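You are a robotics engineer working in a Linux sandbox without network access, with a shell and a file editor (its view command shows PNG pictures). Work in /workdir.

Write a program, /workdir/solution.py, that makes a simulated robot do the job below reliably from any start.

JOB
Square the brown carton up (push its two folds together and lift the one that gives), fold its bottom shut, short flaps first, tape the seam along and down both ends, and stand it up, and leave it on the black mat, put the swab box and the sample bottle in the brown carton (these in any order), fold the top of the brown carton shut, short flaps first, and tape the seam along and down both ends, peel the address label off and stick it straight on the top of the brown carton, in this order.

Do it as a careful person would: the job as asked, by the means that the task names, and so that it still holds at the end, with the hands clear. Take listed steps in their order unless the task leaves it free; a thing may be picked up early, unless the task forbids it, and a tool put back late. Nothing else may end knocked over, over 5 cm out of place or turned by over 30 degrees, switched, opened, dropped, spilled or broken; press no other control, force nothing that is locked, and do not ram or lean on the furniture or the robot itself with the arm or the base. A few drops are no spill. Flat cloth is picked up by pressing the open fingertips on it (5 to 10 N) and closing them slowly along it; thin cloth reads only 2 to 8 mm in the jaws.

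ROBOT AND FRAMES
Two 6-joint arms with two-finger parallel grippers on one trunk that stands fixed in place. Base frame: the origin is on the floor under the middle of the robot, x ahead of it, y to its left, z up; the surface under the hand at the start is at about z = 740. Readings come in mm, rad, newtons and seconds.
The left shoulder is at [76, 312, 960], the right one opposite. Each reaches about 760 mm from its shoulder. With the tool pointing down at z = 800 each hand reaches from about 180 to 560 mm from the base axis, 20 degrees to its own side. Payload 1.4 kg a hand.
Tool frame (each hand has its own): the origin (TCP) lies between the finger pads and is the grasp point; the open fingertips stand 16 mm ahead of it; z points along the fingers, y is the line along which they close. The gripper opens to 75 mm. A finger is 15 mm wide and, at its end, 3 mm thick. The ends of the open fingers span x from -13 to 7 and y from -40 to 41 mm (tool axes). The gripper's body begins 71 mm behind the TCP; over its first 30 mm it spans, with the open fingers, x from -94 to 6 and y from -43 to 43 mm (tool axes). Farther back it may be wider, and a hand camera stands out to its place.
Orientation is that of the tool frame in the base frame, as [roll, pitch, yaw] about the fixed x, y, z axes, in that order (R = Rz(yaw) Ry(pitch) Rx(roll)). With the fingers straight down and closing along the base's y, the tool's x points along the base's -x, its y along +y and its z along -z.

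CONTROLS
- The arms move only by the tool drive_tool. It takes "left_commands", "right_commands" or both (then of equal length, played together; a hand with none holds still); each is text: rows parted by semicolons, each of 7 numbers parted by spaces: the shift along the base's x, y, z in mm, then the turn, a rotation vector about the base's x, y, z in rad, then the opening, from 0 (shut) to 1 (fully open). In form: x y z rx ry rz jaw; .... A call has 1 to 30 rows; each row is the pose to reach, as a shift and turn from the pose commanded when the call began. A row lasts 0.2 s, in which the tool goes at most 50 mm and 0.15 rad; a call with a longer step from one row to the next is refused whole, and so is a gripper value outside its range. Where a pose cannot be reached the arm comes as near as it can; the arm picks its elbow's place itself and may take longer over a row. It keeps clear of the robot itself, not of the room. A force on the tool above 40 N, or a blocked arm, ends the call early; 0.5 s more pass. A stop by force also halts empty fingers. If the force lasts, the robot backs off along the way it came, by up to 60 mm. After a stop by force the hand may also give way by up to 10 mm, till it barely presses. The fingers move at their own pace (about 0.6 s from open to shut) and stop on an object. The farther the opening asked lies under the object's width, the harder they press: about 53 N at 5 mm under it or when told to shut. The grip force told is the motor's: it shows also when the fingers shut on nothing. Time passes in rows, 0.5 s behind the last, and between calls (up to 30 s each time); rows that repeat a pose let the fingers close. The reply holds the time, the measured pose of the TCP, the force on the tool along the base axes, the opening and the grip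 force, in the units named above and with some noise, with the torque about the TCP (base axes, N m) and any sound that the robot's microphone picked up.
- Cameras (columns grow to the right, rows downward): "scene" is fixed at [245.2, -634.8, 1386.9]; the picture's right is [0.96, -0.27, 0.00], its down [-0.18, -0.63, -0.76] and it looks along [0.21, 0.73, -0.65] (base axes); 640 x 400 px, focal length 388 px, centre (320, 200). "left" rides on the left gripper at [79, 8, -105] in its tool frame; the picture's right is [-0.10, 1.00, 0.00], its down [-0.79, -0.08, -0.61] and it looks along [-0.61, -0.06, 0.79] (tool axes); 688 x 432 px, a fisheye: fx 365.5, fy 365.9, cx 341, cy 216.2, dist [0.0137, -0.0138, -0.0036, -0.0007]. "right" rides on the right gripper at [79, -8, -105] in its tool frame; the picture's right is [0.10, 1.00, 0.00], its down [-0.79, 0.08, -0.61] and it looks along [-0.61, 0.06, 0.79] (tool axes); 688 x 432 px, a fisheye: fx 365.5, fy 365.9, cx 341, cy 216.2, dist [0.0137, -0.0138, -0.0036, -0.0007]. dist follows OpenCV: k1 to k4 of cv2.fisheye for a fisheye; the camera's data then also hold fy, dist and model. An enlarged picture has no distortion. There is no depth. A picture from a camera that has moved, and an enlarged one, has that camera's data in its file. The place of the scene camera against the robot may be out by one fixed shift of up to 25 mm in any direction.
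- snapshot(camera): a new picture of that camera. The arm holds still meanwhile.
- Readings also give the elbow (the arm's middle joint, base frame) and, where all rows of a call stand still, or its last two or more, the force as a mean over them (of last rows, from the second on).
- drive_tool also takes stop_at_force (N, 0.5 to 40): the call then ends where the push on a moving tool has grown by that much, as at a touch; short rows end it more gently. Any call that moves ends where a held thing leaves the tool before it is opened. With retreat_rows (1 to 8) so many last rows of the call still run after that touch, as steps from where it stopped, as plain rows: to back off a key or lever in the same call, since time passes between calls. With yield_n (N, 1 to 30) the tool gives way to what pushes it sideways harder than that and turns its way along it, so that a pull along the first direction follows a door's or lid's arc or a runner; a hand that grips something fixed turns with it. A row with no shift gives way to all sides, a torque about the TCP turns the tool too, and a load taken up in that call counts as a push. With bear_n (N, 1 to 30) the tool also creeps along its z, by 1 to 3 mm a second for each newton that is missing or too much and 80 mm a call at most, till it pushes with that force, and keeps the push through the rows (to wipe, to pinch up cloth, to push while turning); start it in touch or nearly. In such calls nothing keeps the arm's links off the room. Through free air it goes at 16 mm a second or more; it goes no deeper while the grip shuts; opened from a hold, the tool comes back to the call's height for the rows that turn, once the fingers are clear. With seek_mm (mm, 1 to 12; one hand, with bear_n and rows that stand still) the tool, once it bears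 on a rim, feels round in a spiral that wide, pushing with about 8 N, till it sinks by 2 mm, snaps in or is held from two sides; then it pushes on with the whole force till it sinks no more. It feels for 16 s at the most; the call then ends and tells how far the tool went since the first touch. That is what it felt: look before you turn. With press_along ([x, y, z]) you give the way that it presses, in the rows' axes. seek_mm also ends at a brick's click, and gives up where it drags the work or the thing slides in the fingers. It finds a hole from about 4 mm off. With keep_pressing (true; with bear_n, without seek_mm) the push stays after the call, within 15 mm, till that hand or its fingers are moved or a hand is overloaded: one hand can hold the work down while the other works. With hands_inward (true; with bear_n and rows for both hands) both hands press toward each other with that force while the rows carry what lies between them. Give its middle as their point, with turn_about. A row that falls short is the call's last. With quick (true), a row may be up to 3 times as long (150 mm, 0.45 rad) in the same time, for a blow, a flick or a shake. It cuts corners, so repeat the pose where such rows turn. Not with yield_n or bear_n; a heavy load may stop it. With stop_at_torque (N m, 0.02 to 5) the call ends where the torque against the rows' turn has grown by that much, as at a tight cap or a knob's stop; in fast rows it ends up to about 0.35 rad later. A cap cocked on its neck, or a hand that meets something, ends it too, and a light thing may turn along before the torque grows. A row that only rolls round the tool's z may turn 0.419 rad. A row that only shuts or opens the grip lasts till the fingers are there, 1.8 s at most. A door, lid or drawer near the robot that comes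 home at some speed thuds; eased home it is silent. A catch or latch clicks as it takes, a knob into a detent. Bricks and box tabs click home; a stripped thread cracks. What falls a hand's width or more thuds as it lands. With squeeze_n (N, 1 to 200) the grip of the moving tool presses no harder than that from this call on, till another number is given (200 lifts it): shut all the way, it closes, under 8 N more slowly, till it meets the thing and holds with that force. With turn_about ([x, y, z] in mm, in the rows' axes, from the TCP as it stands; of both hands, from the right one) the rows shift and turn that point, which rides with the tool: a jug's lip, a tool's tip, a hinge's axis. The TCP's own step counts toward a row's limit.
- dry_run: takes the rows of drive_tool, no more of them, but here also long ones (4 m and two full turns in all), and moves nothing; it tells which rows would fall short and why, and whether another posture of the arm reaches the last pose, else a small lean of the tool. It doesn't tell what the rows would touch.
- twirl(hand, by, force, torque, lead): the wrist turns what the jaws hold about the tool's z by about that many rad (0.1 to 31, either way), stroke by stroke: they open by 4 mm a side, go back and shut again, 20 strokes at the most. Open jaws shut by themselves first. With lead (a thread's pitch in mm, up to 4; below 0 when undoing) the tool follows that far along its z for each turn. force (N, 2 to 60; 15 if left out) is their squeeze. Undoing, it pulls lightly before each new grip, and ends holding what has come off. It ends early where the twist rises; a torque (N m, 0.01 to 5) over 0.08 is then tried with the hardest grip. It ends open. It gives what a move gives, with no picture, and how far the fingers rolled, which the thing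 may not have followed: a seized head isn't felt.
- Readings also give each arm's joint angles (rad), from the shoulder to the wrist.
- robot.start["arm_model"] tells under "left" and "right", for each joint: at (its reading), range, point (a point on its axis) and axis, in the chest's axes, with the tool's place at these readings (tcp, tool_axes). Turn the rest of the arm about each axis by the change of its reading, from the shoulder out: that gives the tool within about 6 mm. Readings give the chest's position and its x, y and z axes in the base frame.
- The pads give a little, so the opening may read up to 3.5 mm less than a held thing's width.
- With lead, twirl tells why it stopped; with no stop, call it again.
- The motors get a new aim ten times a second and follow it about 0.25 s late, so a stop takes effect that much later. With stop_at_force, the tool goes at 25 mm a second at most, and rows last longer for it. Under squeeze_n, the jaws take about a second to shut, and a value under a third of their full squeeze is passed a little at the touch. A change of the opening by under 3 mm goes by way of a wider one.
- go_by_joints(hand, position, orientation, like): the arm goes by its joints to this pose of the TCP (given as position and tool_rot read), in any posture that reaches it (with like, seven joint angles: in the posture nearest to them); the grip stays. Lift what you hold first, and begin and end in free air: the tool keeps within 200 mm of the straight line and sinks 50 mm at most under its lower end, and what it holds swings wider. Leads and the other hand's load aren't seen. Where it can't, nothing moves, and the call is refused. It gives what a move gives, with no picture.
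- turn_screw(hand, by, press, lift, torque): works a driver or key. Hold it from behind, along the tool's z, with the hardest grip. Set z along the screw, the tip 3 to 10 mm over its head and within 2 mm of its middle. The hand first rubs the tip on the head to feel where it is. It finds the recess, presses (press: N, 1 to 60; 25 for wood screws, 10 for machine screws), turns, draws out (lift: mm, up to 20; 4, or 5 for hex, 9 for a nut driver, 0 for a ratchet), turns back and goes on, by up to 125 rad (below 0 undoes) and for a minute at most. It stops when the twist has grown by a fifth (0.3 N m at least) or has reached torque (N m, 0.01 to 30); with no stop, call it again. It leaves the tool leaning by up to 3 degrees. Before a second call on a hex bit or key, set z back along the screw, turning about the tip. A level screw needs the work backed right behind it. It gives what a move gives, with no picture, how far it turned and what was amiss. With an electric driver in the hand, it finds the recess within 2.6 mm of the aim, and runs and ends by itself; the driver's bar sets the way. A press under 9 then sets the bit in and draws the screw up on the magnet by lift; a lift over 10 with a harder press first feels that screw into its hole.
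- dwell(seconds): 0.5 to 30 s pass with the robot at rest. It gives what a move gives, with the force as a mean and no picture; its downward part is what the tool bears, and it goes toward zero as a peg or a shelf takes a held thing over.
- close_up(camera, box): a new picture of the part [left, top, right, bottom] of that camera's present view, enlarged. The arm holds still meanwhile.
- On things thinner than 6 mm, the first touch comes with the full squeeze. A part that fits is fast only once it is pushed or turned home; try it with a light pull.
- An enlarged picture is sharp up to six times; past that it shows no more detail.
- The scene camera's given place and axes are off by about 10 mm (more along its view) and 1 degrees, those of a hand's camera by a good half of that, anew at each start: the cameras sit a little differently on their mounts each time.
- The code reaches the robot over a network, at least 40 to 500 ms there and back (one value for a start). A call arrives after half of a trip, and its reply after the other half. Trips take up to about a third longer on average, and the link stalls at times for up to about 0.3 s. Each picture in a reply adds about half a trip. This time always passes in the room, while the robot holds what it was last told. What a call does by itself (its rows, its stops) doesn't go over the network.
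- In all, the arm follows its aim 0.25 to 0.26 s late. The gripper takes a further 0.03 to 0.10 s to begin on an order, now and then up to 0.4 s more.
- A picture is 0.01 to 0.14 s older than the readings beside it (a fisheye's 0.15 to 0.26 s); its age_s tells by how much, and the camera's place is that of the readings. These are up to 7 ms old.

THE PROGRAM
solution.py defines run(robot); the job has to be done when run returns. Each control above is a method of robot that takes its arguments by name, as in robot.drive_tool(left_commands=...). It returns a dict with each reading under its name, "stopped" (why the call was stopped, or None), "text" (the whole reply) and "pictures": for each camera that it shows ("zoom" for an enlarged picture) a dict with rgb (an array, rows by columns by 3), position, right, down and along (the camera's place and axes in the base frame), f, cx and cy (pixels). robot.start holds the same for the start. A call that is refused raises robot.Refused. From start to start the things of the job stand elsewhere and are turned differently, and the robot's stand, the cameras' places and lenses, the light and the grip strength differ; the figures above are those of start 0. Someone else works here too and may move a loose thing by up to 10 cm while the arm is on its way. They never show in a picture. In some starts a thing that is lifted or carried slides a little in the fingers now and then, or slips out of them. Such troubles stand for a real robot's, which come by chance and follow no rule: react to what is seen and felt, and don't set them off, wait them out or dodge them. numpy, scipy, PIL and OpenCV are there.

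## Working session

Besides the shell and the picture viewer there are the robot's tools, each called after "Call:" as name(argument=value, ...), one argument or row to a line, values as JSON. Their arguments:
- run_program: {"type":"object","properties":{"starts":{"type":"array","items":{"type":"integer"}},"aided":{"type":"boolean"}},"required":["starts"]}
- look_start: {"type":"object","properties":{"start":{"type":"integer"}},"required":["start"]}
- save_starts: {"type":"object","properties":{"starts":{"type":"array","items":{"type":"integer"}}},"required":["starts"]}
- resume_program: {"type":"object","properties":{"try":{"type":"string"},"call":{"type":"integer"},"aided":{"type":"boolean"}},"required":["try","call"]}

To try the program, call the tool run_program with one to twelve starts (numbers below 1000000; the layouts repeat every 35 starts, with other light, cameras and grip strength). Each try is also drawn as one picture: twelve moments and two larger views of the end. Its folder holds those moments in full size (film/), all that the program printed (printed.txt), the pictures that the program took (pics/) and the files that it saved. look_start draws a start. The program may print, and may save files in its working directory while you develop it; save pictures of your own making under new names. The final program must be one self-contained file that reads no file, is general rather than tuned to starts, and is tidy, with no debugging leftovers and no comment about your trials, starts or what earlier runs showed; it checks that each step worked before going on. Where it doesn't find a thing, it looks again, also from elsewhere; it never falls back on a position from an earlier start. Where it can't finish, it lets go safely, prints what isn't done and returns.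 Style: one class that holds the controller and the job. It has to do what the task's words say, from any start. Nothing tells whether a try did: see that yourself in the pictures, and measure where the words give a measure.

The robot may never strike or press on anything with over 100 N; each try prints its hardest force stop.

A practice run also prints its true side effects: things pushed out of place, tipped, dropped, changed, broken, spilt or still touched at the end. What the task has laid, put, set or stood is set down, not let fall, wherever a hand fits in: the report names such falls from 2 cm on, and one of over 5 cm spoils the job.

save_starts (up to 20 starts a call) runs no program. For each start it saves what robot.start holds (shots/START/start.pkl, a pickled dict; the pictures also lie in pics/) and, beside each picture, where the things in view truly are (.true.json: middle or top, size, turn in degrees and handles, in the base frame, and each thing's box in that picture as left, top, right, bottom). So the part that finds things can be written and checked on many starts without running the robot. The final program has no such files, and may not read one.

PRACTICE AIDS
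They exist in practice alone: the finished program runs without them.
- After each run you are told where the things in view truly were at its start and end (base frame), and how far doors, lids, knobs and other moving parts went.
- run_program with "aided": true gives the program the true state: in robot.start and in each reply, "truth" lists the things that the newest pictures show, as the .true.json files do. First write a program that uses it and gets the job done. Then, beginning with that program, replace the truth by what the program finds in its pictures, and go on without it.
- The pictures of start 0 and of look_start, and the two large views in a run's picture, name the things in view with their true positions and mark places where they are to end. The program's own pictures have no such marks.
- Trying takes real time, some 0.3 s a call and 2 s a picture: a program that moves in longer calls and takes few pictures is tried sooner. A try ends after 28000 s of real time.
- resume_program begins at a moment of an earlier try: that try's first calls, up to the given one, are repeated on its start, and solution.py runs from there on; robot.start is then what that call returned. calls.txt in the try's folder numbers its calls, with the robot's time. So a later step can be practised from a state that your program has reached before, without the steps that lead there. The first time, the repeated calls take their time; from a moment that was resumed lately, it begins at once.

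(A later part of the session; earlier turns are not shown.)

```bash
cd /workdir && cat src/a_base.py src/b_things.py
```

```text
"""Squares, tapes, fills and labels a carton with two arms, guided by the hand cameras.

Lengths are in mm, angles in degrees and forces in N.  The arms' readings are off by some
degrees, so every picture also serves to calibrate them against the edges of the mat.  A place
is (x, y, yaw) on the table.  The carton is worked on with its seam along the base's y.
"""
from types import SimpleNamespace

import cv2
import numpy as np
from scipy.sparse.csgraph import dijkstra
from scipy.spatial.distance import cdist
from scipy.spatial.transform import Rotation

# ----------------------------------------------------------------------------- geometry

X, Y, Z = np.eye(3)
ZERO = np.zeros(3)
DOWN = np.diag([-1.0, 1.0, -1.0])


def vec(*parts):
    return np.stack(np.broadcast_arrays(*parts), -1).astype(float)


def norm(v):
    return np.linalg.norm(v, axis=-1)


def unit(v):
    return v / (norm(v)[..., None] + 1e-12)


def sin(angle):
    return np.sin(np.radians(angle))


def cos(angle):
    return np.cos(np.radians(angle))


def atan(y, x):
    return np.degrees(np.arctan2(y, x))


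def wrap(angle, period=360):
    return (angle + period / 2) % period - period / 2


def about(axis, angle):
    R = np.zeros(np.shape(angle) + (3, 3))
    i, j = (axis + 1) % 3, (axis + 2) % 3
    R[..., axis, axis] = 1
    R[..., i, i] = R[..., j, j] = cos(angle)
    R[..., j, i], R[..., i, j] = sin(angle), -sin(angle)
    return R


def rx(angle):
    return about(0, angle)


def ry(angle):
    return about(1, angle)


def rz(angle):
    return about(2, angle)


def spin(vector):
    return Rotation.from_rotvec(np.radians(vector)).as_matrix()


def spin_of(R):
    return np.degrees(Rotation.from_matrix(R).as_rotvec())


def back(R):
    return np.swapaxes(R, -1, -2)


def grid(*axes):
    return np.stack(np.meshgrid(*axes, indexing="ij"), -1).reshape(-1, len(axes)).astype(float)


def at(place, point):
    """Where a point of a thing lies when the thing is at that place."""
    place = np.asarray(place, float)
    return place * (1, 1, 0) + (rz(place[..., 2]) @ np.asarray(point, float)[..., None])[..., 0]


def block(length, width, low, high, x=0.0, y=0.0):
    """Corners of a box: the lower ring, then the upper ring."""
    ring = [(x + a * length / 2, y + b * width / 2) for a, b in ((-1, -1), (1, -1), (1, 1), (-1, 1))]
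    return np.array([(*corner, z) for z in (low, high) for corner in ring])


def drum(radius, low, high, x=0.0, y=0.0):
    ring = np.arange(0, 360, 30)
    return np.vstack([vec(x + 1.02 * radius * cos(ring), y + 1.02 * radius * sin(ring), z) for z in (low, high)])


def solid(place, corners):
    """The box round these corners, as an obstacle: centre, half sizes, axes."""
    low, high = corners.reshape(-1, 3).min(0), corners.reshape(-1, 3).max(0)
    return at(place, (low + high) / 2), (high - low) / 2, rz(place[2])


def box_gap(centres, radii, solids):
    """The least gap between a set of balls (last axis) and the solids."""
    gap = np.full(centres.shape[:-2], np.inf)
    for middle, half, axes in solids:
        out = np.abs((centres - middle) @ axes) - half
        distance = norm(np.maximum(out, 0)) + np.minimum(out.max(-1), 0)
        gap = np.minimum(gap, (distance - radii).min(-1))
    return gap


def climb(score, centre, spread, rng, first=1200, rounds=11):
    """Maximises a score of many guesses at once, by a narrowing random search."""
    spread = np.asarray(spread, float)
    guesses = np.vstack([centre, centre + spread * rng.uniform(-1, 1, (first, len(spread)))])
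    for step in 0.2 * 0.62 ** np.arange(rounds):
        best = guesses[np.argsort(-score(guesses))[:10]]
        moved = np.repeat(best, 10, axis=0) + step * spread * rng.normal(size=(100, len(spread)))
        guesses = np.vstack([best, moved])
    scores = score(guesses)
    return guesses[scores.argmax()], scores.max()


def slopes(function, x):
    value = function(x)
    return value, np.stack([(function(x + step) - value) / 0.01 for step in 0.01 * np.eye(len(x))], 1)


# ----------------------------------------------------------------------------- the arms

SIDES = {"left": 1, "right": -1}
OTHER = {"left": "right", "right": "left"}
LOWEST = np.array([-140.0, -88, 2, -88, -88, -118])
HIGHEST = np.array([140.0, 118, 175, 88, 88, 118])
STIFFNESS = np.array([300, 350, 350, 14, 13, 8]) * 1000 * np.pi / 180  # N mm a degree
SWEEP = np.array([7, 7, 6, 4, 3, 2])  # about how far a degree of each joint moves the hand
UPPER_ARM, FOREARM, FOREARM_BEND, WRIST = 264.0, 252.2, 13.76, 74.0
FLANGE = vec(44, 0, 166.5)  # from the wrist's centre to the TCP
TIP = vec(1.5, 0, 16)  # the middle of the shut fingertips
CORNER = vec(7, 0, 16)  # their corner at the camera's side
APEXES = vec(6, (-39, 39), 14.5)  # the open fingertips' outermost corners, as the camera sees them
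NO_FIX = np.zeros(18)  # a fix holds joint offsets, the foot's shift and turn, the camera's shift and turn
FIX_SPREAD = np.repeat([2.5, 3, 0.8, 6, 0.8], [6, 3, 3, 3, 3])
CAMERA_BALL, UPPER_ARM_BALLS = -18, slice(-7, -2)  # among the balls that fill an arm
PLAY = np.repeat([1.0, 0.25], 3)  # what a fix cannot tell of a camera's pose


def forward(side, fix, q):
    """The tool's pose (p, R), the joints' origins and their axes."""
    a, b, c, d, e, f = np.moveaxis(q + fix[:6], -1, 0)
    swing = spin(fix[9:12]) @ rz(a)
    wrist = swing @ ry(b + c + d - 180)
    R = wrist @ rx(e) @ DOWN @ rz(f)
    foot = vec(60, 300 * side, 960) + fix[6:9] + 0 * swing[..., 0]
    shoulder = foot + 20 * swing[..., 0]
    elbow = shoulder + UPPER_ARM * (swing @ ry(b))[..., 2]
    knuckle = elbow + FOREARM * (swing @ ry(b + c - FOREARM_BEND))[..., 2]
    centre = knuckle - WRIST * wrist[..., 2]
    axes = [swing[..., 2]] + [swing[..., 1]] * 3 + [wrist[..., 0], R[..., 2]]
    origins = [foot, shoulder, elbow, knuckle, centre, centre]
    return SimpleNamespace(p=centre + R @ FLANGE, R=R, origins=np.stack(origins, -2), axes=np.stack(axes, -2))


def inverse(side, fix, p, R):
    """The joint readings for a tool pose, and how many degrees they keep from their limits."""
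    foot = spin(fix[9:12])
    centre = (p - R @ FLANGE - vec(60, 300 * side, 960) - fix[6:9]) @ foot
    a = atan(centre[..., 1], centre[..., 0])
    local = back(foot @ rz(a)) @ R
    e = np.degrees(np.arcsin(np.clip(local[..., 1, 2], -1, 1)))
    pitch = wrap(atan(-local[..., 0, 2], -local[..., 2, 2]) + 60) - 60
    roll = back(ry(pitch) @ rx(e) @ DOWN) @ local
    out = np.hypot(centre[..., 0], centre[..., 1]) - 20 + WRIST * sin(pitch)
    up = centre[..., 2] + WRIST * cos(pitch)
    fold = (out ** 2 + up ** 2 - UPPER_ARM ** 2 - FOREARM ** 2) / (2 * UPPER_ARM * FOREARM)
    bend = np.degrees(np.arccos(np.clip(fold, -1, 1)))
    b = atan(out, up) - atan(FOREARM * sin(bend), UPPER_ARM + FOREARM * cos(bend))
    c = bend + FOREARM_BEND
    q = vec(a, b, c, pitch + 180 - b - c, e, atan(roll[..., 1, 0], roll[..., 0, 0])) - fix[:6]
    slack = np.minimum(q - LOWEST, HIGHEST - q).min(-1)
    unstretched = 0.985 - fold  # a nearly straight arm sways
    return q, np.minimum(slack, np.minimum(150 * unstretched, 65 * unstretched))


def hand_balls(jaw):
    """Balls (x, y, z, radius) that fill the gripper and its camera, in the tool's frame."""
    fingers = ((13, -2, 5, 2.5), (0, -13, 4, 4), (-18, -27, 3, 5.5), (-36, -40, 0, 8), (-52, -70, -2, 11))
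    balls = [(x, side * (37.5 * jaw + radius), z, radius)
             for side in (1, -1) for z, low, high, radius in fingers
             for x in np.linspace(low, high, 2 + (high - low > 25))]
    balls += [(x, y, -76, 17) for x in (-79, -54, -29, -4) for y in (-27, 0, 27)]
    balls += [(-40, 0, z, 30) for z in (-110, -145)] + [(-78, 0, -100, 16)]
    balls += [(x, 0, -125, 9) for x in (10, 35, 60)] + [(93, 0, -122, 18)]
    return np.array(balls, float)


def arm_balls(pose, held):
    """Centres and radii of balls that fill an arm in these poses, from the hand to the foot."""
    foot, shoulder, elbow, knuckle, centre = np.moveaxis(pose.origins[..., :5, :], -2, 0)
    links = ((centre, centre - 20 * pose.axes[..., 5, :], 34, 2), (knuckle, centre + 50 * pose.axes[..., 4, :], 34, 2),
             (elbow, knuckle, 40, 6), (shoulder, elbow, 42, 5), (foot - 50 * Z, shoulder, 50, 2))
    centres = [pose.p[..., None, :] + held[:, :3] @ back(pose.R)]
    centres += [np.linspace(start, end, count, axis=-2) for start, end, _, count in links]
    radii = [held[:, 3]] + [np.full(count, radius) for _, _, radius, count in links]
    return np.concatenate(centres, -2), np.concatenate(radii)


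def aim(p, R, jaw=None, force=ZERO, point=TIP):
    """A pose to go to: a point of the tool at p, where it presses with that force."""
    return SimpleNamespace(p=np.asarray(p, float), R=R, jaw=jaw, force=np.asarray(force, float), point=point)


def on(place, p, R, jaw=None, force=ZERO, point=TIP):
    """An aim given in the frame of a thing at that place."""
    return aim(at(place, p), rz(place[..., 2]) @ R, jaw, at(place * Z, force), point)


def shifted(target, by, jaw=None):
    return aim(target.p + by, target.R, target.jaw if jaw is None else jaw, ZERO, target.point)


def pressing(target, force):
    return aim(target.p, target.R, target.jaw, force, target.point)


def over(target, side, height, jaw=None):
    """The aim drawn back along the fingers; far from the shoulder, the hand also leans back toward it."""
    out = (target.p - vec(60, 300 * side, 0)) * (1, 1, 0)
    R = spin(np.cross(unit(out), Z) * height * np.clip((norm(out)[..., None] - 330) / 1000, 0, 0.2)) @ target.R
    return aim(target.p - height * R[..., 2], R, target.jaw if jaw is None else jaw, ZERO, target.point)


def both(way):
    """The aims of both hands, from a function of the side."""
    return {hand: way(side) for hand, side in SIDES.items()}


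def leaning(side, pitch, lean):
    """Fingers down, the hand pitched toward the robot and leaning to its own side."""
    return ry(-pitch) @ rx(-side * lean) @ DOWN


# ----------------------------------------------------------------------------- pictures

FOCAL, WIDTH, HEIGHT = 340.0, 1000, 620  # the pinhole camera that the fisheyes are redrawn as
MIDDLE = vec(WIDTH / 2, HEIGHT / 2)


def project(eye, points):
    local = (points - eye[0]) @ eye[1]
    return MIDDLE + FOCAL * local[..., :2] / np.maximum(local[..., 2:], 10)


def rays(pixels):
    return unit(np.concatenate([(pixels - MIDDLE) / FOCAL, np.ones_like(pixels[..., :1])], -1))


def nudged(eye, change):
    return eye[0] + change[:3], spin(change[3:]) @ eye[1]


def sample(image, pixels):
    pixels = pixels.astype(np.float32)
    return cv2.remap(image, pixels[..., 0], pixels[..., 1], cv2.INTER_LINEAR, borderMode=cv2.BORDER_REPLICATE)


def ramp(value, middle, width):
    return np.clip((value - middle) / width, -1, 1)


def evidence(view, kind):
    """For each pixel, from -1 to 1, whether it shows that colour; 0 where it cannot tell."""
    red, yellow, light = view.tones.astype(np.float32)
    brown = np.minimum(ramp(red + yellow, 0.24, 0.1), ramp(red, 0.05, 0.06))
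    gaudy = ramp(red + yellow, 0.8, 0.15)
    found = {
        "brown": lambda: np.minimum(brown, (1 - gaudy) / 2),
        "gaudy": lambda: np.maximum(np.minimum(gaudy, ramp(red, 0.2, 0.1)), np.minimum(brown, 0)),
        "green": lambda: np.minimum(ramp(-red, 0.3, 0.12), ramp(yellow, -0.12, 0.1)),
        "blue": lambda: np.minimum(ramp(-yellow, 0.42, 0.12), ramp(light, -1.5, 0.2)),
        "shaded blue": lambda: ramp(-yellow, 0.36, 0.12),
        "dark": lambda: np.minimum(ramp(-light, 0.42, 0.2), ramp(-light - 8 * (red + yellow), 1.25, 0.45))
        * (1 - brown) / 2,
        "white": lambda: np.minimum(ramp(light, -0.55, 0.25), ramp(-yellow, 0.012, 0.045)),
    }[kind]()
    return found * ~view.hidden


def cover(view, kind, outlines):
    """The evidence for a colour summed over silhouettes, each that of some prisms, given their corners' pixels."""
    if kind not in view.sums:
        view.sums[kind] = cv2.integral(evidence(view, kind), sdepth=cv2.CV_32F)
    outlines = outlines.astype(np.float32) + 0.5
    count = outlines.shape[2] // 2
    ring, following = np.arange(count), (np.arange(count) + 1) % count
    starts = outlines[:, None, :, np.r_[ring, ring + count, ring]]
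    spans = outlines[:, None, :, np.r_[following, following + count, ring + count]] - starts
    rows = outlines[..., 1]
    cuts = np.linspace(rows.min((1, 2)), rows.max((1, 2)), 33, axis=1, dtype=np.float32)[..., None]
    upper, lower = cuts[:, :-1], cuts[:, 1:]
    along = ((upper + lower)[..., None] / 2 - starts[..., 1]) / (spans[..., 1] + 1e-4)
    columns, crossed = starts[..., 0] + along * spans[..., 0], np.abs(along - 0.5) <= 0.5
    left = np.sort(np.where(crossed, columns, WIDTH).min(3).clip(-1, WIDTH), 2)
    right = np.sort(np.where(crossed.any(3), np.where(crossed, columns, -1).max(3), WIDTH).clip(-1, WIDTH), 2)
    left[..., 1:] = np.maximum(left[..., 1:], right[..., :-1])
    corners = ((right, lower, 1), (left, lower, -1), (right, upper, -1), (left, upper, 1))
    return sum(sign * sample(view.sums[kind], vec(x, y.clip(-1, HEIGHT)).reshape(len(x), -1, 2))
               for x, y, sign in corners).sum(1)


def match(views, shape, places):
    """How well a shape, a list of (colour, corners, weight), fits the pictures at each place."""
    return sum(weight * cover(view, kind, project(view.eye, at(places[:, None, None], corners)))
               for view in views for kind, corners, weight in shape)


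def fill(views, shape, place):
    """The mean share of a shape's parts that shows their colours, and the share of the first that is in sight."""
    counts = np.zeros((len(shape), 4))
    for view in views:
        taken = view.hidden
        for count, (kind, corners, _) in zip(counts, shape):
            pixels = project(view.eye, at(place, corners.reshape(-1, 3)))
            hull = cv2.convexHull(pixels.clip(-3000, 3000).astype(np.int32))
            within = cv2.fillConvexPoly(np.zeros((HEIGHT, WIDTH), np.uint8), hull, 1) > 0
            values = evidence(view, kind)[within & ~taken]
            count += (values > 0).sum(), (values < 0).sum() + (values == 0).sum() / 5, len(values), cv2.contourArea(hull)
            taken = taken | within
    right, wrong, seen, whole = counts.T
    return (right / (right + wrong + 1)).mean(), seen[0] / (whole[0] + 1)


def rim(length, width, z):
    """Points along the edges of a rectangle, and the edges' outward normals."""
    corners = block(length, width, z, z)[:4]
    spans = np.roll(corners, -1, 0) - corners
    steps = np.linspace(0.03, 0.97, 36)[:, None, None]
    return (corners + steps * spans).reshape(-1, 3), np.tile(unit(np.cross(spans, Z)), (36, 1))


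def find_edges(view, eye, points, normals, kind, reach):
    """Seeks a colour's edge near these points; gives which were found, and their planes through the camera."""
    pixels = project(eye, points)
    along = unit(project(eye, points + np.cross(Z, normals)) - pixels)
    across = along[:, ::-1] * (1, -1)
    across *= np.sign(((project(eye, points + normals) - pixels) * across).sum(1))[:, None]
    offsets = np.arange(-reach - 5, reach + 6)
    line = (pixels[:, None] + offsets[:, None] * across[:, None]).clip(-1, WIDTH)
    colour = sample(evidence(view, kind), line)
    windows = np.lib.stride_tricks.sliding_window_view(colour, 11, axis=1)
    step = np.minimum(windows[..., :3].mean(2), -windows[..., -3:].mean(2))
    sharp = windows[..., :5].mean(2) - windows[..., 6:].mean(2)
    best = np.argmax((step + sharp) * (1 - 0.3 * np.abs(offsets[5:-5]) / reach), 1)
    found = step[np.arange(len(best)), best] > 0.45
    pixels = pixels + across * (best - reach)[:, None]
    line = (pixels[:, None] + np.arange(-4, 4.1, 0.5)[:, None] * across[:, None]).clip(-1, WIDTH)
    profile = sample(view.rgb, line).astype(float)
    outside = profile[:, -3:].mean(1, keepdims=True)
    contrast = profile[:, :3].mean(1, keepdims=True) - outside
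    inside = ((profile - outside) * contrast).sum(2) / ((contrast ** 2).sum(2) + 1e-6)
    pixels = pixels + across * (inside.clip(0, 1).sum(1) / 2 - 4.25)[:, None]
    return found, unit(np.cross(rays(pixels), rays(pixels + along)))


def misfit(eye, points, planes):
    """By about how many pixels the points miss their planes."""
    local = ((points - eye[0])[..., None, :] @ eye[1])[..., 0, :]
    return FOCAL * (unit(local) * planes).sum(-1)


# ----------------------------------------------------------------------------- the things

TABLE, MAT_TOP = 740.0, 742.0
MAT_SIZE, FLAT_SIZE = (290, 390), (241, 342)
RIMS = {"mat": (*rim(*MAT_SIZE, MAT_TOP), "dark", 1.2), "flat": (*rim(*FLAT_SIZE, 751), "brown", 3.5)}
PLATFORM = solid(ZERO, block(336, 880, 800, 868))
FURNITURE = {  # round the mat
    "rack": block(600, 600, 0, 2000, 355, 680),
    "leaflet": block(300, 500, TABLE, 1010, 370, 0),
    "wall": block(300, 3000, 0, 2000, 520, 0),
    "towel": block(190, 400, TABLE, 798, -25, -615),
    "clutter": block(300, 300, TABLE, 800, 220, -650),
}
END, SIDE, BOARD, FLAP = 103.5, 73.5, 3.5, 70.0  # the carton's half length, half width, board and flaps
BOTTOM, TOP = 916.0, 848.0  # the height of its shut flaps when it stands upside down, and upright
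TALL, SHUT = (block(2 * SIDE, 2 * END, MAT_TOP, top) for top in (BOTTOM, TOP))
LYING = block(174, 2 * END, MAT_TOP, 889)
LABEL_SIZE, FEEDER_EDGE = (114, 76), -33


def flapped(top, angles):
    """The standing carton's body and its upper flaps (near, far, left, right), bent in by these angles."""
    parts = [block(2 * SIDE, 2 * END, MAT_TOP, top - 1)]
    for angle, out, far, half in zip(angles, (-X, X, Y, -Y), (71.5, 71.5, 101.5, 101.5), (END, END, 70, 70)):
        plate = block(BOARD, 2 * half, 0, FLAP) @ back(rz(atan(out[1], out[0])) @ ry(-angle))
        parts.append(plate + far * out + (top - 2) * Z)
    return np.array(parts)


SHAPES = {
    "flat": [("brown", block(*FLAT_SIZE, 745, 751), 1)],
    "box": [("green", block(105, 45, TABLE, 780), 1)],
    "bottle": [("blue", drum(19, 798, 814), 1)],
    "gun": [("gaudy", block(120, 22, 755, 783, -93, -17), 1), ("gaudy", drum(55, 745, 795, 37, 7.5), 1)],
    "label": [("white", block(*LABEL_SIZE, 815, 815), 1), ("dark", block(118, 120, TABLE, 814, 26), 1),
              ("dark", block(*LABEL_SIZE, 815, 815), -2)],
}
BUTT_END = [("gaudy", block(24, 20, 783, 783, x, -17), weight) for x, weight in ((-141, 10), (-165, -10))]
HAUNTS = {  # the hand that handles a thing, and the middle and spread of its places round the mat
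    "gun": ("right", (50, -320, 0), (170, 130, 180)),
    "box": ("left", (0, 240, 0), (230, 160, 90)),
    "bottle": ("left", (20, 210, 0), (250, 190, 0)),
    "label": ("left", (130, 270, 0), (130, 110, 50)),
}
BULK = {
    "label": [block(118, 120, TABLE, 816, 26), block(*LABEL_SIZE, 811, 816)],
    "box": [SHAPES["box"][0][1]],
    "bottle": [drum(23, TABLE, 814)],
    "gun": [block(130, 24, TABLE, 785, -88, -17), block(112, 112, TABLE, 798, 37, 7.5),
            block(65, 48, TABLE, 798, 122, -40)],
}
BALLS = {  # balls that fill the things that are carried
    "gun": np.array([(x, -17, 769, 17) for x in range(-140, -30, 20)] + [(105, -30, 769, 22)]
                    + [(37 + 30 * cos(a), 7.5 + 30 * sin(a), 769, 30) for a in range(0, 360, 45)]
                    + [(141, -50, z, 12.5) for z in (754, 769, 784)] + [(125, -30, z, 7) for z in (749, 769, 789)]),
    "box": grid((-32, 0, 32), [0], [760], [29]),
    "bottle": grid([0], [0], (764, 792), [28]),
}
GRIPS = {  # the fingers' least opening before the grip, their squeeze, and the widths that they may then read
    "gun": (0.7, 200, (15, 27)), "box": (0.8, 25, (36, 54)), "bottle": (0.75, 25, (32, 41)),
}
SQUARING_HANDS = (0, 0, 30, 28), (-40, 0, 16, 16), (40, 25, 35, 30)  # liked, least and most
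HANDLES = {"box": (12, 775), "bottle": (0, 816)}  # the box is held off centre, to lie clear of the right flap
BUTT, NECK = vec(-75, -17, 766), vec(-52, -17, 766)  # where the gun's handle is gripped
PRESSES = 9, 12, 15  # of the roller on the seam, try by try
GUN_WEIGHT, GUN_BALANCE = 4.3, vec(10, -5, 769)
ROLLER, ROLLER_RADIUS = vec(141, -50, 769), 12.5


def by_the_neck(turn=0.0, shift=0.0):
    """The TCP and the tool's axes in the gun's frame, the gun being turned about the jaws and shifted along the fingers."""
    R = rz(180) @ DOWN @ ry(-turn)
    return NECK - shift * R[..., 2], R


def lying_tube(angle):
    """Corners of the carton opened by that angle, about the middle of the long wall that it lies on."""
    lean, rise = 140 * cos(angle), 140 * sin(angle) + 2 * BOARD
    ring = ((-END, 0 * rise), (END, 0 * rise), (END - lean, rise), (-END - lean, rise))
    return np.stack([vec(x, y, MAT_TOP + z) for x in (-120.5, 120.5) for y, z in ring], -2)


def standing_tube(angle):
    """Corners of the same when it stands on its top flaps, about its middle."""
    return np.stack([vec(x * sin(angle), y - x * cos(angle), z)
                     for x, y, z in block(2 * SIDE, 2 * END, MAT_TOP, 983)], -2)


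def pinch(place, side, point, pitch, off=0, force=0):
    """A shut hand on an end wall of the carton, which it touches with one corner only, so that the carton can pivot."""
    R = leaning(side, pitch, 38) @ rz(-20 * side)
    return on(place, point + side * (END + off) * Y, R, 0, -side * force * Y, CORNER)
```

```bash
cd /workdir && cat src/c_core.py
```

```text
class Packer:
    """The controller of both arms, and the job."""

    def __init__(self, robot):
        self.robot = robot
        self.rng = np.random.default_rng(0)
        self.arms = {hand: SimpleNamespace(side=side, fix=NO_FIX, jaw=1.0, weight=0.0, balance=ZERO,
                                           held=None, cargo=np.zeros((0, 4)), colours=[], visited=[], apexes=None)
                     for hand, side in SIDES.items()}
        self.places = {}  # where each thing was last seen
        self.homes = {}  # where it was first picked up
        self.solids = {}  # what the arms keep clear of
        self.sightings = []  # edges of known outlines in pictures, for the calibration
        self.sighted_flat = None  # where the flat carton lay in them
        self.views = []  # the latest pictures of the carton
        self.stage = None  # where the gun lies between its uses
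        self.droop = 0.0  # by how much the gun sinks in the fingers while it is carried
        self.taped = None  # the height of the seam that has got its tape last
        self.read(robot.start)
        for hand, arm in self.arms.items():
            self.rest(hand)
            picture = robot.start["pictures"][hand]
            p, R = arm.sent
            axes = Rotation.from_matrix(np.c_[picture["right"], picture["down"], picture["along"]]).as_matrix()
            arm.mount = (picture["position"] - p) @ R, R.T @ axes
            lens = [[picture["f"], 0, picture["cx"]], [0, picture["fy"], picture["cy"]], [0, 0, 1]]
            pinhole = [[FOCAL, 0, MIDDLE[0]], [0, FOCAL, MIDDLE[1]], [0, 0, 1]]
            arm.lens = cv2.fisheye.initUndistortRectifyMap(
                np.array(lens), np.array(picture["dist"], float), np.eye(3), np.array(pinhole), (WIDTH, HEIGHT),
                cv2.CV_32FC1)

    # ------------------------------------------------------------------------- moving

    def call(self, control, **arguments):
        reply = getattr(self.robot, control)(**arguments)
        if "left_tool_rot" in reply:
            self.read(reply)
        return reply

    def read(self, reply):
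        self.reply = {key: value for key, value in reply.items() if key != "pictures"}
        for hand, arm in self.arms.items():
            R = Rotation.from_euler("xyz", reply[hand + "_tool_rot"]).as_matrix()
            arm.q = inverse(arm.side, NO_FIX, np.array(reply[hand + "_position"]), R)[0]
            arm.width = reply[hand + "_width"]

    def rest(self, hand):
        """Takes the arm's measured pose as the commanded one."""
        arm = self.arms[hand]
        pose = forward(arm.side, NO_FIX, arm.q)
        arm.sent, arm.ordered, arm.goal, arm.force, arm.bias = (pose.p, pose.R), arm.q, arm.q, ZERO, np.zeros(6)

    def pose(self, hand, q=None):
        arm = self.arms[hand]
        return forward(arm.side, arm.fix, arm.q if q is None else q)

    def where(self, hand, point=TIP):
        pose = self.pose(hand)
        return pose.p + pose.R @ point

    def joints(self, hand, target):
        arm = self.arms[hand]
        return inverse(arm.side, arm.fix, target.p - target.R @ target.point, target.R)

    def order(self, hand, q, force=ZERO, point=TIP):
        """What the soft joints must be told so as to stand at q, bear their load and press with that force."""
        arm, pose = self.arms[hand], self.pose(hand, q)
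        torque = 0
        for push, spot in ((force, point), (arm.weight * Z, arm.balance)):
            lever = (pose.p + pose.R @ spot)[..., None, :] - pose.origins
            torque = torque + (np.cross(pose.axes, lever) * push[..., None, :]).sum(-1)
        return np.clip(q + torque / STIFFNESS + arm.bias, LOWEST + 0.7, HIGHEST - 0.7)

    def drive(self, orders, jaws, hold=0, **options):
        """Plays lists of joint orders and openings, with rows between where a step would be too long."""
        marks = {hand: np.c_[np.vstack([self.arms[hand].ordered, q]), np.r_[self.arms[hand].jaw, jaws[hand]]]
                 for hand, q in orders.items()}
        counts = 1
        for hand, mark in marks.items():
            pose = forward(SIDES[hand], NO_FIX, np.linspace(mark[:-1, :6], mark[1:, :6], 9))
            turns = norm(spin_of((pose.R[1:] @ back(pose.R[:-1])).reshape(-1, 3, 3))).reshape(8, -1)
            steps = np.maximum(norm(np.diff(pose.p, axis=0)) / 44, turns / 7.8).max(0) * 8
            counts = np.maximum(counts, np.ceil(steps).astype(int))
        times = np.concatenate([k + np.arange(1, n + 1) / n for k, n in enumerate(counts)] + [[len(counts)] * hold])
        heard = ""
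        while len(times):
            rows = {hand: vec(*(np.interp(times[:30], np.arange(len(mark)), column) for column in mark.T))
                    for hand, mark in marks.items()}
            poses = {hand: forward(SIDES[hand], NO_FIX, row[:, :6]) for hand, row in rows.items()}
            turns = {hand: np.radians(spin_of(pose.R @ self.arms[hand].sent[1].T)) for hand, pose in poses.items()}
            count = min(np.argmax(np.r_[norm(turn) > 2.4, True]) for turn in turns.values())
            for hand, pose in poses.items():
                arm = self.arms[hand]
                table = np.c_[pose.p - arm.sent[0], turns[hand], rows[hand][:, 6]][:count]
                options[hand + "_commands"] = ";".join(" ".join("%.5f" % x for x in row) for row in table)
            reply = self.call("drive_tool", **options)
            for hand, pose in poses.items():
                arm = self.arms[hand]
                arm.sent = pose.p[count - 1], pose.R[count - 1]
                arm.ordered, arm.jaw = rows[hand][count - 1, :6], rows[hand][count - 1, 6]
            if reply["stopped"] or "out of reach" in reply["text"]:
                for hand in marks:
                    self.rest(hand)
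                raise RuntimeError("a move was cut short: %s" % (reply["stopped"] or "out of reach"))
            heard += "".join(line for line in reply["text"].splitlines() if line.startswith("heard"))
            times = times[count:]
        return heard

    def move(self, speed=30, hold=0, **ways):
        """Moves the hands in straight lines through their aims, at so many mm a row."""
        ways = {hand: way if isinstance(way, list) else [way] for hand, way in ways.items()}
        orders, jaws = {hand: [] for hand in ways}, {hand: [self.arms[hand].jaw] for hand in ways}
        state = {hand: (self.arms[hand].goal, self.arms[hand].force) for hand in ways}
        for leg in range(max(map(len, ways.values()))):
            spans, count = {}, 1
            for hand, way in ways.items():
                target, pose = way[min(leg, len(way) - 1)], self.pose(hand, state[hand][0])
                shift, turn = target.p - pose.p - pose.R @ target.point, spin_of(target.R @ pose.R.T)
                spans[hand] = target, shift, turn
                count = max(count, norm(shift) / speed, norm(turn) / 6, norm(target.force - state[hand][1]) / 6)
            to_go = np.linspace(1, 0, int(np.ceil(count)) + 1)[1:, None]
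            for hand, (target, shift, turn) in spans.items():
                q, slack = self.joints(hand, aim(target.p - to_go * shift, spin(-to_go * turn) @ target.R,
                                                 point=target.point))
                if slack.min() < -1:
                    raise RuntimeError("the %s hand cannot reach %s" % (hand, target.p.round()))
                force = target.force + to_go * (state[hand][1] - target.force)
                orders[hand] += list(self.order(hand, q, force, target.point))
                jaw = jaws[hand][-1] if target.jaw is None else target.jaw
                jaws[hand] += list(jaw + to_go[:, 0] * (jaws[hand][-1] - jaw))
                state[hand] = q[-1], target.force
        for hand in ways:
            self.arms[hand].goal, self.arms[hand].force = state[hand]
        return self.drive(orders, {hand: jaw[1:] for hand, jaw in jaws.items()}, hold)

    def lag(self, hand, point=TIP):
        """From where the point of the tool is to where it should be."""
        goal = self.pose(hand, self.arms[hand].goal)
        return goal.p + goal.R @ point - self.where(hand, point)

    def trim(self, hand, point=TIP, touching=None, gain=0.8):
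        """Makes the next orders allow for the lag, except along the direction of a touch."""
        arm = self.arms[hand]
        if touching is None:
            arm.bias = arm.bias + gain * (arm.goal - arm.q)
        else:
            lag, goal = self.lag(hand, point), self.pose(hand, arm.goal)
            lag = lag - touching * (lag @ touching)
            arm.bias = arm.bias + gain * (inverse(arm.side, arm.fix, goal.p + lag, goal.R)[0] - arm.goal)

    def reach(self, speed=20, within=1.5, **targets):
        """Moves through free air and corrects until the hands are there."""
        for _ in range(4):
            self.move(speed, 1, **targets)
            if all(norm(self.lag(hand, target.point)) < within for hand, target in targets.items()):
                return
            for hand in targets:
                self.trim(hand)

    def grip(self, hand, jaw, squeeze=200):
        """Only opens or shuts the fingers; gives the opening in mm."""
        def drive():
            self.drive({hand: [self.arms[hand].ordered]}, {hand: [jaw]}, 5 if jaw == 0 else 2, squeeze_n=squeeze)

        if not self.attempt(drive):
            drive()
        return self.arms[hand].width

    # ------------------------------------------------------------------------- planning

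    def balls(self, hand, q=None, jaw=None, bare=False):
        """The balls that fill an arm and, unless bare, what it carries."""
        arm = self.arms[hand]
        own = hand_balls(arm.jaw if jaw is None else jaw)
        return arm_balls(self.pose(hand, q), own if bare else np.vstack([arm.cargo, own]))

    def obstacles(self, ignore=()):
        return [box for name, boxes in self.solids.items() if name not in ignore for box in boxes]

    def room(self, hand, q, jaw=None, ignore=()):
        """The gap between the arm in these postures and the table, the things, itself and the other arm."""
        centres, radii = self.balls(hand, q, jaw, "fingers" in ignore)
        gap = box_gap(centres[..., :-2, :], radii[:-2], [PLATFORM, *self.obstacles(ignore)])
        bulky = radii > (9 if "fingers" in ignore else 0)
        gap = np.minimum(gap, (centres[..., 2] - radii)[..., bulky].min(-1) - MAT_TOP)
        gap = np.minimum(gap, norm(centres[..., UPPER_ARM_BALLS, :] - centres[..., CAMERA_BALL, None, :]).min(-1) - 58)
        if "arm" not in ignore:
            others, sizes = self.balls(OTHER[hand])
            apart = (cdist(centres.reshape(-1, 3), others) - sizes).min(1).reshape(centres.shape[:-1]) - radii
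            gap = np.minimum(gap, apart.min(-1) - 12)
        return gap

    def route(self, hand, goal, jaw, hints, wide, leash):
        """Postures that lead to the goal, so wide of everything, by a lazy search of a random road map.

        The hand strays from the box between its start and its goal by no more than the leash.
        """
        arm = self.arms[hand]
        ends = np.array([arm.goal, goal])
        pose = self.pose(hand, ends)

        def room(q):
            stray = np.abs(self.pose(hand, q).p - pose.p.mean(0)) - np.ptp(pose.p, axis=0) / 2
            return np.minimum(self.room(hand, q, jaw), wide + leash - stray.max(-1))

        clear = [inverse(arm.side, arm.fix, pose.p + way * far, pose.R)
                 for way in (Z, -pose.R[..., 2], unit(Z - pose.R[..., 2])) for far in (30, 70, 120, 180)]
        between = np.linspace(*ends, 110) + self.rng.normal(size=(110, 6)) * (25, 0, 0, 0, 20, 15)
        between[:, 1:4] = self.rng.uniform((-50, 35, -25), (45, 125, 84), (110, 3))
        near = np.linspace(*ends, 70) + self.rng.normal(size=(70, 6)) * 13 - (0, 10, 5, 0, 0, 0)
        nodes = np.vstack([q[slack > 3] for q, slack in clear] + [between, near, *hints])
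        nodes = nodes.clip(LOWEST + (4, 4, 36, 4, 12, 4), HIGHEST - (4, 4, 4, 4, 12, 4))
        nodes = np.vstack([ends, nodes[room(nodes) > wide / 2]])
        start_gaps = room(ends)
        cost = cdist(nodes * SWEEP, nodes * SWEEP) + 60
        checked = set()
        for _ in range(500):
            distance, before = dijkstra(cost, indices=1, return_predecessors=True)
            if distance[0] > 1e5:
                break
            path = [0]
            while path[-1] != 1:
                path.append(before[path[-1]])
            for i, j in zip(path, path[1:]):
                if (i, j) not in checked:
                    q = np.linspace(nodes[i], nodes[j], int(cost[i, j] / 22))
                    needed = np.minimum(wide, (start_gaps - 2 + wide / 150 * cdist(q * SWEEP, ends * SWEEP)).min(1))
                    if (room(q) < needed).any():
                        cost[i, j] = cost[j, i] = np.inf
                        break
                    checked.add((i, j))
            else:
                return nodes[path[1:]]
        return None

    def paced(self, hand, start, end, jaw):
        """Rows from one posture to another: short near both ends, near obstacles, and where the arm is stretched.

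        A held thing is carried briskly, since its weight turns it in the fingers as time goes by.
        """
        length, shares = norm((end - start) * SWEEP), np.linspace(0, 1, 41)
        q = np.linspace(start, end, 41)
        paces = np.min([self.room(hand, q, jaw), 2 * q[:, 2] - 55, 22 + length * (0.5 - np.abs(shares - 0.5)) / 2], 0)
        paces = np.minimum(paces[1:], paces[:-1]).clip(170 if self.arms[hand].held else 18, 170)
        rows = np.r_[0, np.cumsum(length / 40 / paces)]
        shares = np.interp(np.linspace(0, rows[-1], 2 + int(rows[-1]))[1:], rows, shares)
        return start + shares[:, None] * (end - start)

    def travel(self, hand, goal, jaw=None, hints=(), hold=0):
        """Takes one arm round all obstacles to a posture or an aim."""
        arm = self.arms[hand]
        if isinstance(goal, SimpleNamespace):
            jaw, (goal, slack) = goal.jaw, self.joints(hand, goal)
            if slack < 0:
                raise RuntimeError("the %s hand cannot reach its next pose" % hand)
        jaw = arm.jaw if jaw is None else jaw
        if arm.held and jaw > 0:
            raise RuntimeError("the %s hand is not free" % hand)
        opening = max(jaw, arm.width / 75)
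        leashed = [(38, 110), (30, 150), (22, 150)] if arm.held else []
        for wide, leash in leashed + [(wide, np.inf) for wide in (22, 22, 14, 8, 3)]:
            path = self.route(hand, goal, opening, hints, wide, leash)
            if path is not None:
                break
        else:
            raise RuntimeError("the %s hand finds no free way" % hand)
        marks = np.vstack([arm.goal, path])
        path = np.vstack([self.paced(hand, start, end, opening) for start, end in zip(marks, path)])
        arm.goal, arm.force, arm.bias = goal, ZERO, np.zeros(6)
        self.drive({hand: self.order(hand, path)}, {hand: [jaw] * len(path)}, hold)
        return marks

    def park(self, hand):
        """Draws the arm back to its own side, above the robot's platform."""
        posture = vec(10 * SIDES[hand], -22, 118, 74, 0, 0)
        if (self.arms[hand].goal != posture).any():
            self.travel(hand, posture)

    def bring(self, **targets):
        """Takes both hands to their aims, one after the other."""
        for hand, other in (("left", "right"), ("right", "left")):
            if self.room(hand, self.joints(hand, targets[hand])[0], ignore=[*self.solids, "fingers"]) > 15:
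                self.travel(hand, targets[hand])
                self.travel(other, targets[other])
                return
        self.park("right")
        self.travel("left", targets["left"])
        self.travel("right", targets["right"])

    def leeway(self, ways, ignore=(), other_arm=False, work=()):
        """For each variant of the hands' aims: the least of the room round the arms and thrice the joints' slack.

        The work is solids that only the fingers may come near.
        """
        worst = np.inf
        for hand, way in ways.items():
            for target in way:
                q, slack = self.joints(hand, target)
                room = self.room(hand, q, target.jaw, ["fingers", *ignore] + ["arm"] * (not other_arm))
                worst = np.minimum(worst, np.minimum(3 * slack - 10 * (slack < 0), room))
                if work:
                    centres, radii = self.balls(hand, q, target.jaw)
                    worst = np.minimum(worst, box_gap(centres[..., radii > 8, :], radii[radii > 8], work))
        return worst

    def apart(self, aims):
        """The gap between the two arms at these aims."""
        (left, left_radii), (right, right_radii) = (self.balls(hand, self.joints(hand, aims[hand])[0], 0)
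                                                    for hand in SIDES)
        squares = (left ** 2).sum(-1)[..., None] + (right ** 2).sum(-1)[..., None, :] - 2 * left @ back(right)
        return (np.sqrt(np.abs(squares)) - left_radii[:, None] - right_radii).min((-1, -2))

    def choose(self, leeway, liked, low, high, enough=25):
        """Of a plan's settings within bounds, those with enough leeway that lie nearest to the liked ones."""
        liked, low, high = (np.array(values, float) for values in (liked, low, high))

        def score(settings):
            inside = settings.clip(low, high)
            cost = (((settings - liked) / (high - low + 1e-6)) ** 2).sum(1)
            return np.minimum(leeway(*inside.T), enough) - 12 * cost

        best = climb(score, (low + high) / 2, (high - low) / 2, self.rng, 500, 7)[0].clip(low, high)
        return best, float(leeway(*best[:, None])[0])

    # ------------------------------------------------------------------------- seeing

    def eye(self, hand, q, fix=None):
        """The pose of a hand's camera."""
        arm = self.arms[hand]
        fix = arm.fix if fix is None else fix
        pose, (p, R) = forward(arm.side, fix, q), nudged(arm.mount, fix[12:])
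        return pose.p + pose.R @ p, pose.R @ R

    def develop(self, hand, picture):
        """Redraws a picture without distortion, in colours taken against the table's, with the arms masked."""
        arm = self.arms[hand]
        rgb = cv2.remap(np.asarray(picture["rgb"], np.float32), *arm.lens, cv2.INTER_LINEAR, borderValue=(-999,) * 3)
        outside = rgb[..., 0] < 0
        rgb = np.maximum(rgb, 0)
        tone = np.log(cv2.GaussianBlur(rgb, (0, 0), 0.9) + 2)
        tones = np.stack([tone[..., 0] - tone[..., 1], tone[..., 1] - tone[..., 2], tone.mean(2)])
        own = np.zeros((HEIGHT, WIDTH), np.uint8)
        parts = [[(x, side * (arm.width / 2 + out), z) for z, ends, thick in sections for x in ends for out in (0, thick)]
                 for side in (1, -1)
                 for sections in (((17, (-6, 8), 3), (-10, (-25, 8), 7)), ((-10, (-25, 8), 7), (-58, (-60, 4), 27)))]
        for part in parts + [grid((-94, 6), (-50, 50), (-61, -63))]:
            pixels = project(nudged(arm.mount, arm.fix[12:]), np.array(part, float))
            cv2.fillConvexPoly(own, cv2.convexHull(pixels.astype(np.int32)), 1)
        grey = np.median(tones[:, (own > 0) & ~outside][:, ::7], 1)
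        few = tones[:, ~outside][:, ::23]
        pale = (np.abs(few[0] + few[1] - grey[0] - grey[1] - 0.08) < 0.13) & (few[2] > np.percentile(few[2], 72))
        if pale.mean() > 0.03:
            arm.colours.append(np.median(few[:, pale], 1))
        tones -= np.median(arm.colours or [grey + (0.02, 0.08, 1.2)], 0)[:, None, None]
        hidden = cv2.dilate(own | outside, np.ones((9, 9) if arm.apexes is not None else (27, 27), np.uint8))
        eye = self.eye(hand, arm.q)
        centres, radii = self.balls(OTHER[hand], bare=True)
        for pixel, centre, radius in zip(project(eye, centres), (centres - eye[0]) @ eye[1], radii):
            if centre[2] > 0.35 * norm(centre):
                size = FOCAL * (radius + 10) * norm(centre) / centre[2] ** 2
                cv2.circle(hidden, (int(pixel[0]), int(pixel[1])), int(size), 1, -1)
        return SimpleNamespace(hand=hand, q=arm.q, eye=eye, rgb=rgb.round().astype(np.uint8),
                               tones=tones.astype(np.float16), hidden=hidden > 0, sums={})

    def register(self, view, names, reaches=(10, 5, 3), spread=(4, 1)):
        """Fits a picture's camera pose to the edges of the mat or the flat carton, and notes them."""
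        change, spread = np.zeros(6), np.repeat(spread, 3)
        for reach in reaches:
            parts = []
            for name in names:
                points, normals, kind, noise = RIMS[name]
                place = self.places[name]
                found, planes = find_edges(view, nudged(view.eye, change), at(place, points),
                                           normals @ rz(place[2]).T, kind, reach)
                count = found.sum()
                parts.append((points[found], at(place, points[found]), planes[found], np.full(count, noise),
                              np.full(count, name == "flat")))
            points, spots, planes, noise, on_flat = (np.concatenate(column) for column in zip(*parts))
            if len(points) < 20:
                return False
            for _ in range(4):
                miss, slope = slopes(lambda x: misfit(nudged(view.eye, x), spots, planes) / noise, change)
                weighted = slope.T / (1 + (miss / (0.22 * reach)) ** 2)
                change = change - np.linalg.solve(weighted @ slope + np.diag(spread ** -2.0),
                                                  weighted @ miss + change / spread ** 2)
        good = np.flatnonzero(np.abs(miss) < 0.9)
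        if len(good) < max(20, 0.6 * len(miss)):
            return False
        view.eye = nudged(view.eye, change)
        keep = self.rng.permutation(good)[:48]
        play = slope[keep] * PLAY
        whiten = np.linalg.inv(np.linalg.cholesky(np.eye(len(keep)) + play @ play.T)) / noise[keep]
        self.sightings.append(SimpleNamespace(hand=view.hand, q=view.q, points=points[keep], planes=planes[keep],
                                              on_flat=on_flat[keep], whiten=whiten))
        return True

    def calibrate(self, flat_place):
        """Fits both arms' fixes and the mat's place to all sightings; gives the place of the sighted flat carton."""
        hands = list(self.arms)
        groups = [[s for s in self.sightings if s.hand == hand] for hand in hands]
        sizes = [len(s.points) for group in groups for s in group]

        def misses(x):
            parts, tips = [], []
            for hand, group, fix in zip(hands, groups, x[:36].reshape(2, 18)):
                if group:
                    eyes = zip(*self.eye(hand, np.array([s.q for s in group]), fix))
                    on_mat, on_flat = (rz(x[k + 2]).T for k in (36, 39))
                    for s, (p, R) in zip(group, eyes):
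                        spots = np.where(s.on_flat[:, None], s.points @ on_flat + (x[39], x[40], 0),
                                         s.points @ on_mat + (x[36], x[37], 0))
                        parts.append(s.whiten @ (FOCAL * (unit((spots - p) @ R) * s.planes).sum(1)))
                arm = self.arms[hand]
                if arm.apexes is not None:
                    tips.append((project(nudged(arm.mount, fix[12:]), APEXES) - arm.apexes).ravel())
            return np.concatenate(parts + tips + [x[:36] / np.tile(FIX_SPREAD, 2), [x[38] / 2]])

        x = np.r_[self.arms["left"].fix, self.arms["right"].fix, self.places["mat"], flat_place]
        for _ in range(4):
            miss, slope = slopes(misses, x)
            errors = np.array([(part ** 2).sum() for part in np.split(miss, np.cumsum(sizes))[:-1]])
            weights = np.ones(len(miss))
            weights[:sum(sizes)] = np.repeat(1 / (1 + errors / max(30, 3 * np.median(errors))), sizes)
            weighted = slope.T * weights
            step = np.linalg.solve(weighted @ slope + 1e-6 * np.eye(len(x)), weighted @ miss)
            x = x - step
            if np.abs(step).max() < 0.3:
                break
        self.arms["left"].fix, self.arms["right"].fix, self.places["mat"] = x[:18], x[18:36], x[36:39]
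        return x[39:]

    def snap(self, hand):
        return self.develop(hand, self.call("snapshot", camera=hand)["pictures"][hand])

    def vantage(self, hand, target, distance, steep, inward, novelty):
        """A posture from which the camera has a free sight of the target, not far off and not used before."""
        arm, count = self.arms[hand], 4000
        facing = rz(-arm.side * self.rng.uniform(*inward, count)) @ ry(self.rng.uniform(*steep, count) - 90) @ DOWN
        eyes = target - facing[..., 2] * self.rng.uniform(*distance, (count, 1))
        R = facing @ rz(self.rng.uniform(-180, 180, count)) @ ry(22)
        q, slack = inverse(arm.side, arm.fix, eyes - R @ arm.mount[0], R)
        usable = (slack > 6) & (np.abs(q[:, 4]) < 65)
        q, eyes = q[usable], eyes[usable]
        cost = norm((q - arm.q) * SWEEP)
        if arm.visited:
            cost -= novelty * cdist(q, arm.visited).min(1).clip(0, 60)
        others, sizes = self.balls(OTHER[hand], bare=True)
        screens = [box for box in self.obstacles() if box_gap(target[None], 25, [box]) > 0]
        for batch in np.array_split(np.argsort(cost), 1 + len(cost) // 50):
            sight = np.linspace(eyes[batch], np.broadcast_to(target, (len(batch), 3)), 12, axis=1)[:, :-1]
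            past_arm = (cdist(sight.reshape(-1, 3), others) - sizes).min(1).reshape(-1, 11) - np.linspace(20, 90, 11)
            free = (self.room(hand, q[batch], 1) > 30) & (past_arm.min(1) > 0)
            free &= box_gap(sight, 15, screens) > 0
            if free.any():
                arm.visited.append(q[batch[free.argmax()]])
                return arm.visited[-1]
        return None

    def peer(self, hand, target, distance=(290, 400), steep=(50, 88), inward=(-180, 180), novelty=6):
        """Goes where the target can be seen and takes a picture; inward is the heading toward the other arm's side."""
        for ease in (0, 0, 0.3, 1, 2):
            goal = self.vantage(hand, target, distance + vec(0, 80 * ease), (steep + ease * vec(-10, 12)).clip(30, 88),
                                inward + ease * vec(-40, 40), novelty)
            if goal is not None:
                self.travel(hand, goal, 1, hold=1)
                return self.snap(hand)
            self.park(OTHER[hand])
        raise RuntimeError("the %s camera finds no free view" % hand)

    def look(self, hand, target, **options):
        """A picture of the target whose camera pose is fitted to the mat, which also refines the calibration."""
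        view = self.peer(hand, target, **options)
        if self.register(view, ["mat"]):
            self.sighted_flat = self.calibrate(self.sighted_flat)
        return view

    def fit(self, views, shape, near, spread, first=1200, doubt=0):
        """The place near another where a shape fits the pictures best, and its score, less so much doubt a mm."""
        best = climb(lambda places: match(views, shape, places) / (1 + doubt * norm((places - near)[:, :2])),
                     np.asarray(near, float), spread, self.rng, first)
        for view in views:
            view.sums.clear()
        return best

    def note(self, name, place, corners=None):
        """Remembers where a thing is, also as an obstacle."""
        self.places[name] = place
        self.solids[name] = [solid(place, part) for part in (BULK[name] if corners is None else [corners])]

    def find_apexes(self, hand, views):
        """Finds the open fingertips in the pictures: they are what stays dark in all."""
        arm = self.arms[hand]
        light = np.max([np.tensordot(vec(2, 2, 1), view.tones, 1) for view in views], 0)
        apexes = []
        for column, row in project(arm.mount, APEXES).astype(int):
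            patch = cv2.resize(light[row - 30:row + 50, column - 40:column + 40], None, fx=4, fy=4)
            dark = np.percentile(patch[240:], 15)
            parts = cv2.connectedComponents((patch < dark + 0.55).astype(np.uint8))[1]
            rows, columns = np.nonzero(parts == np.bincount(parts[-1], minlength=2)[1:].argmax() + 1)
            if not len(rows) or rows.min() < 8 or (rows < rows.min() + 40).sum() > 2000:
                return
            apexes.append((column - 40.4 + columns[rows < rows.min() + 6].mean() / 4, row - 30.4 + rows.min() / 4))
        if (np.abs(np.diff(apexes - project(arm.mount, APEXES), axis=0)) < (20, 7)).all():
            arm.apexes = np.array(apexes)
```

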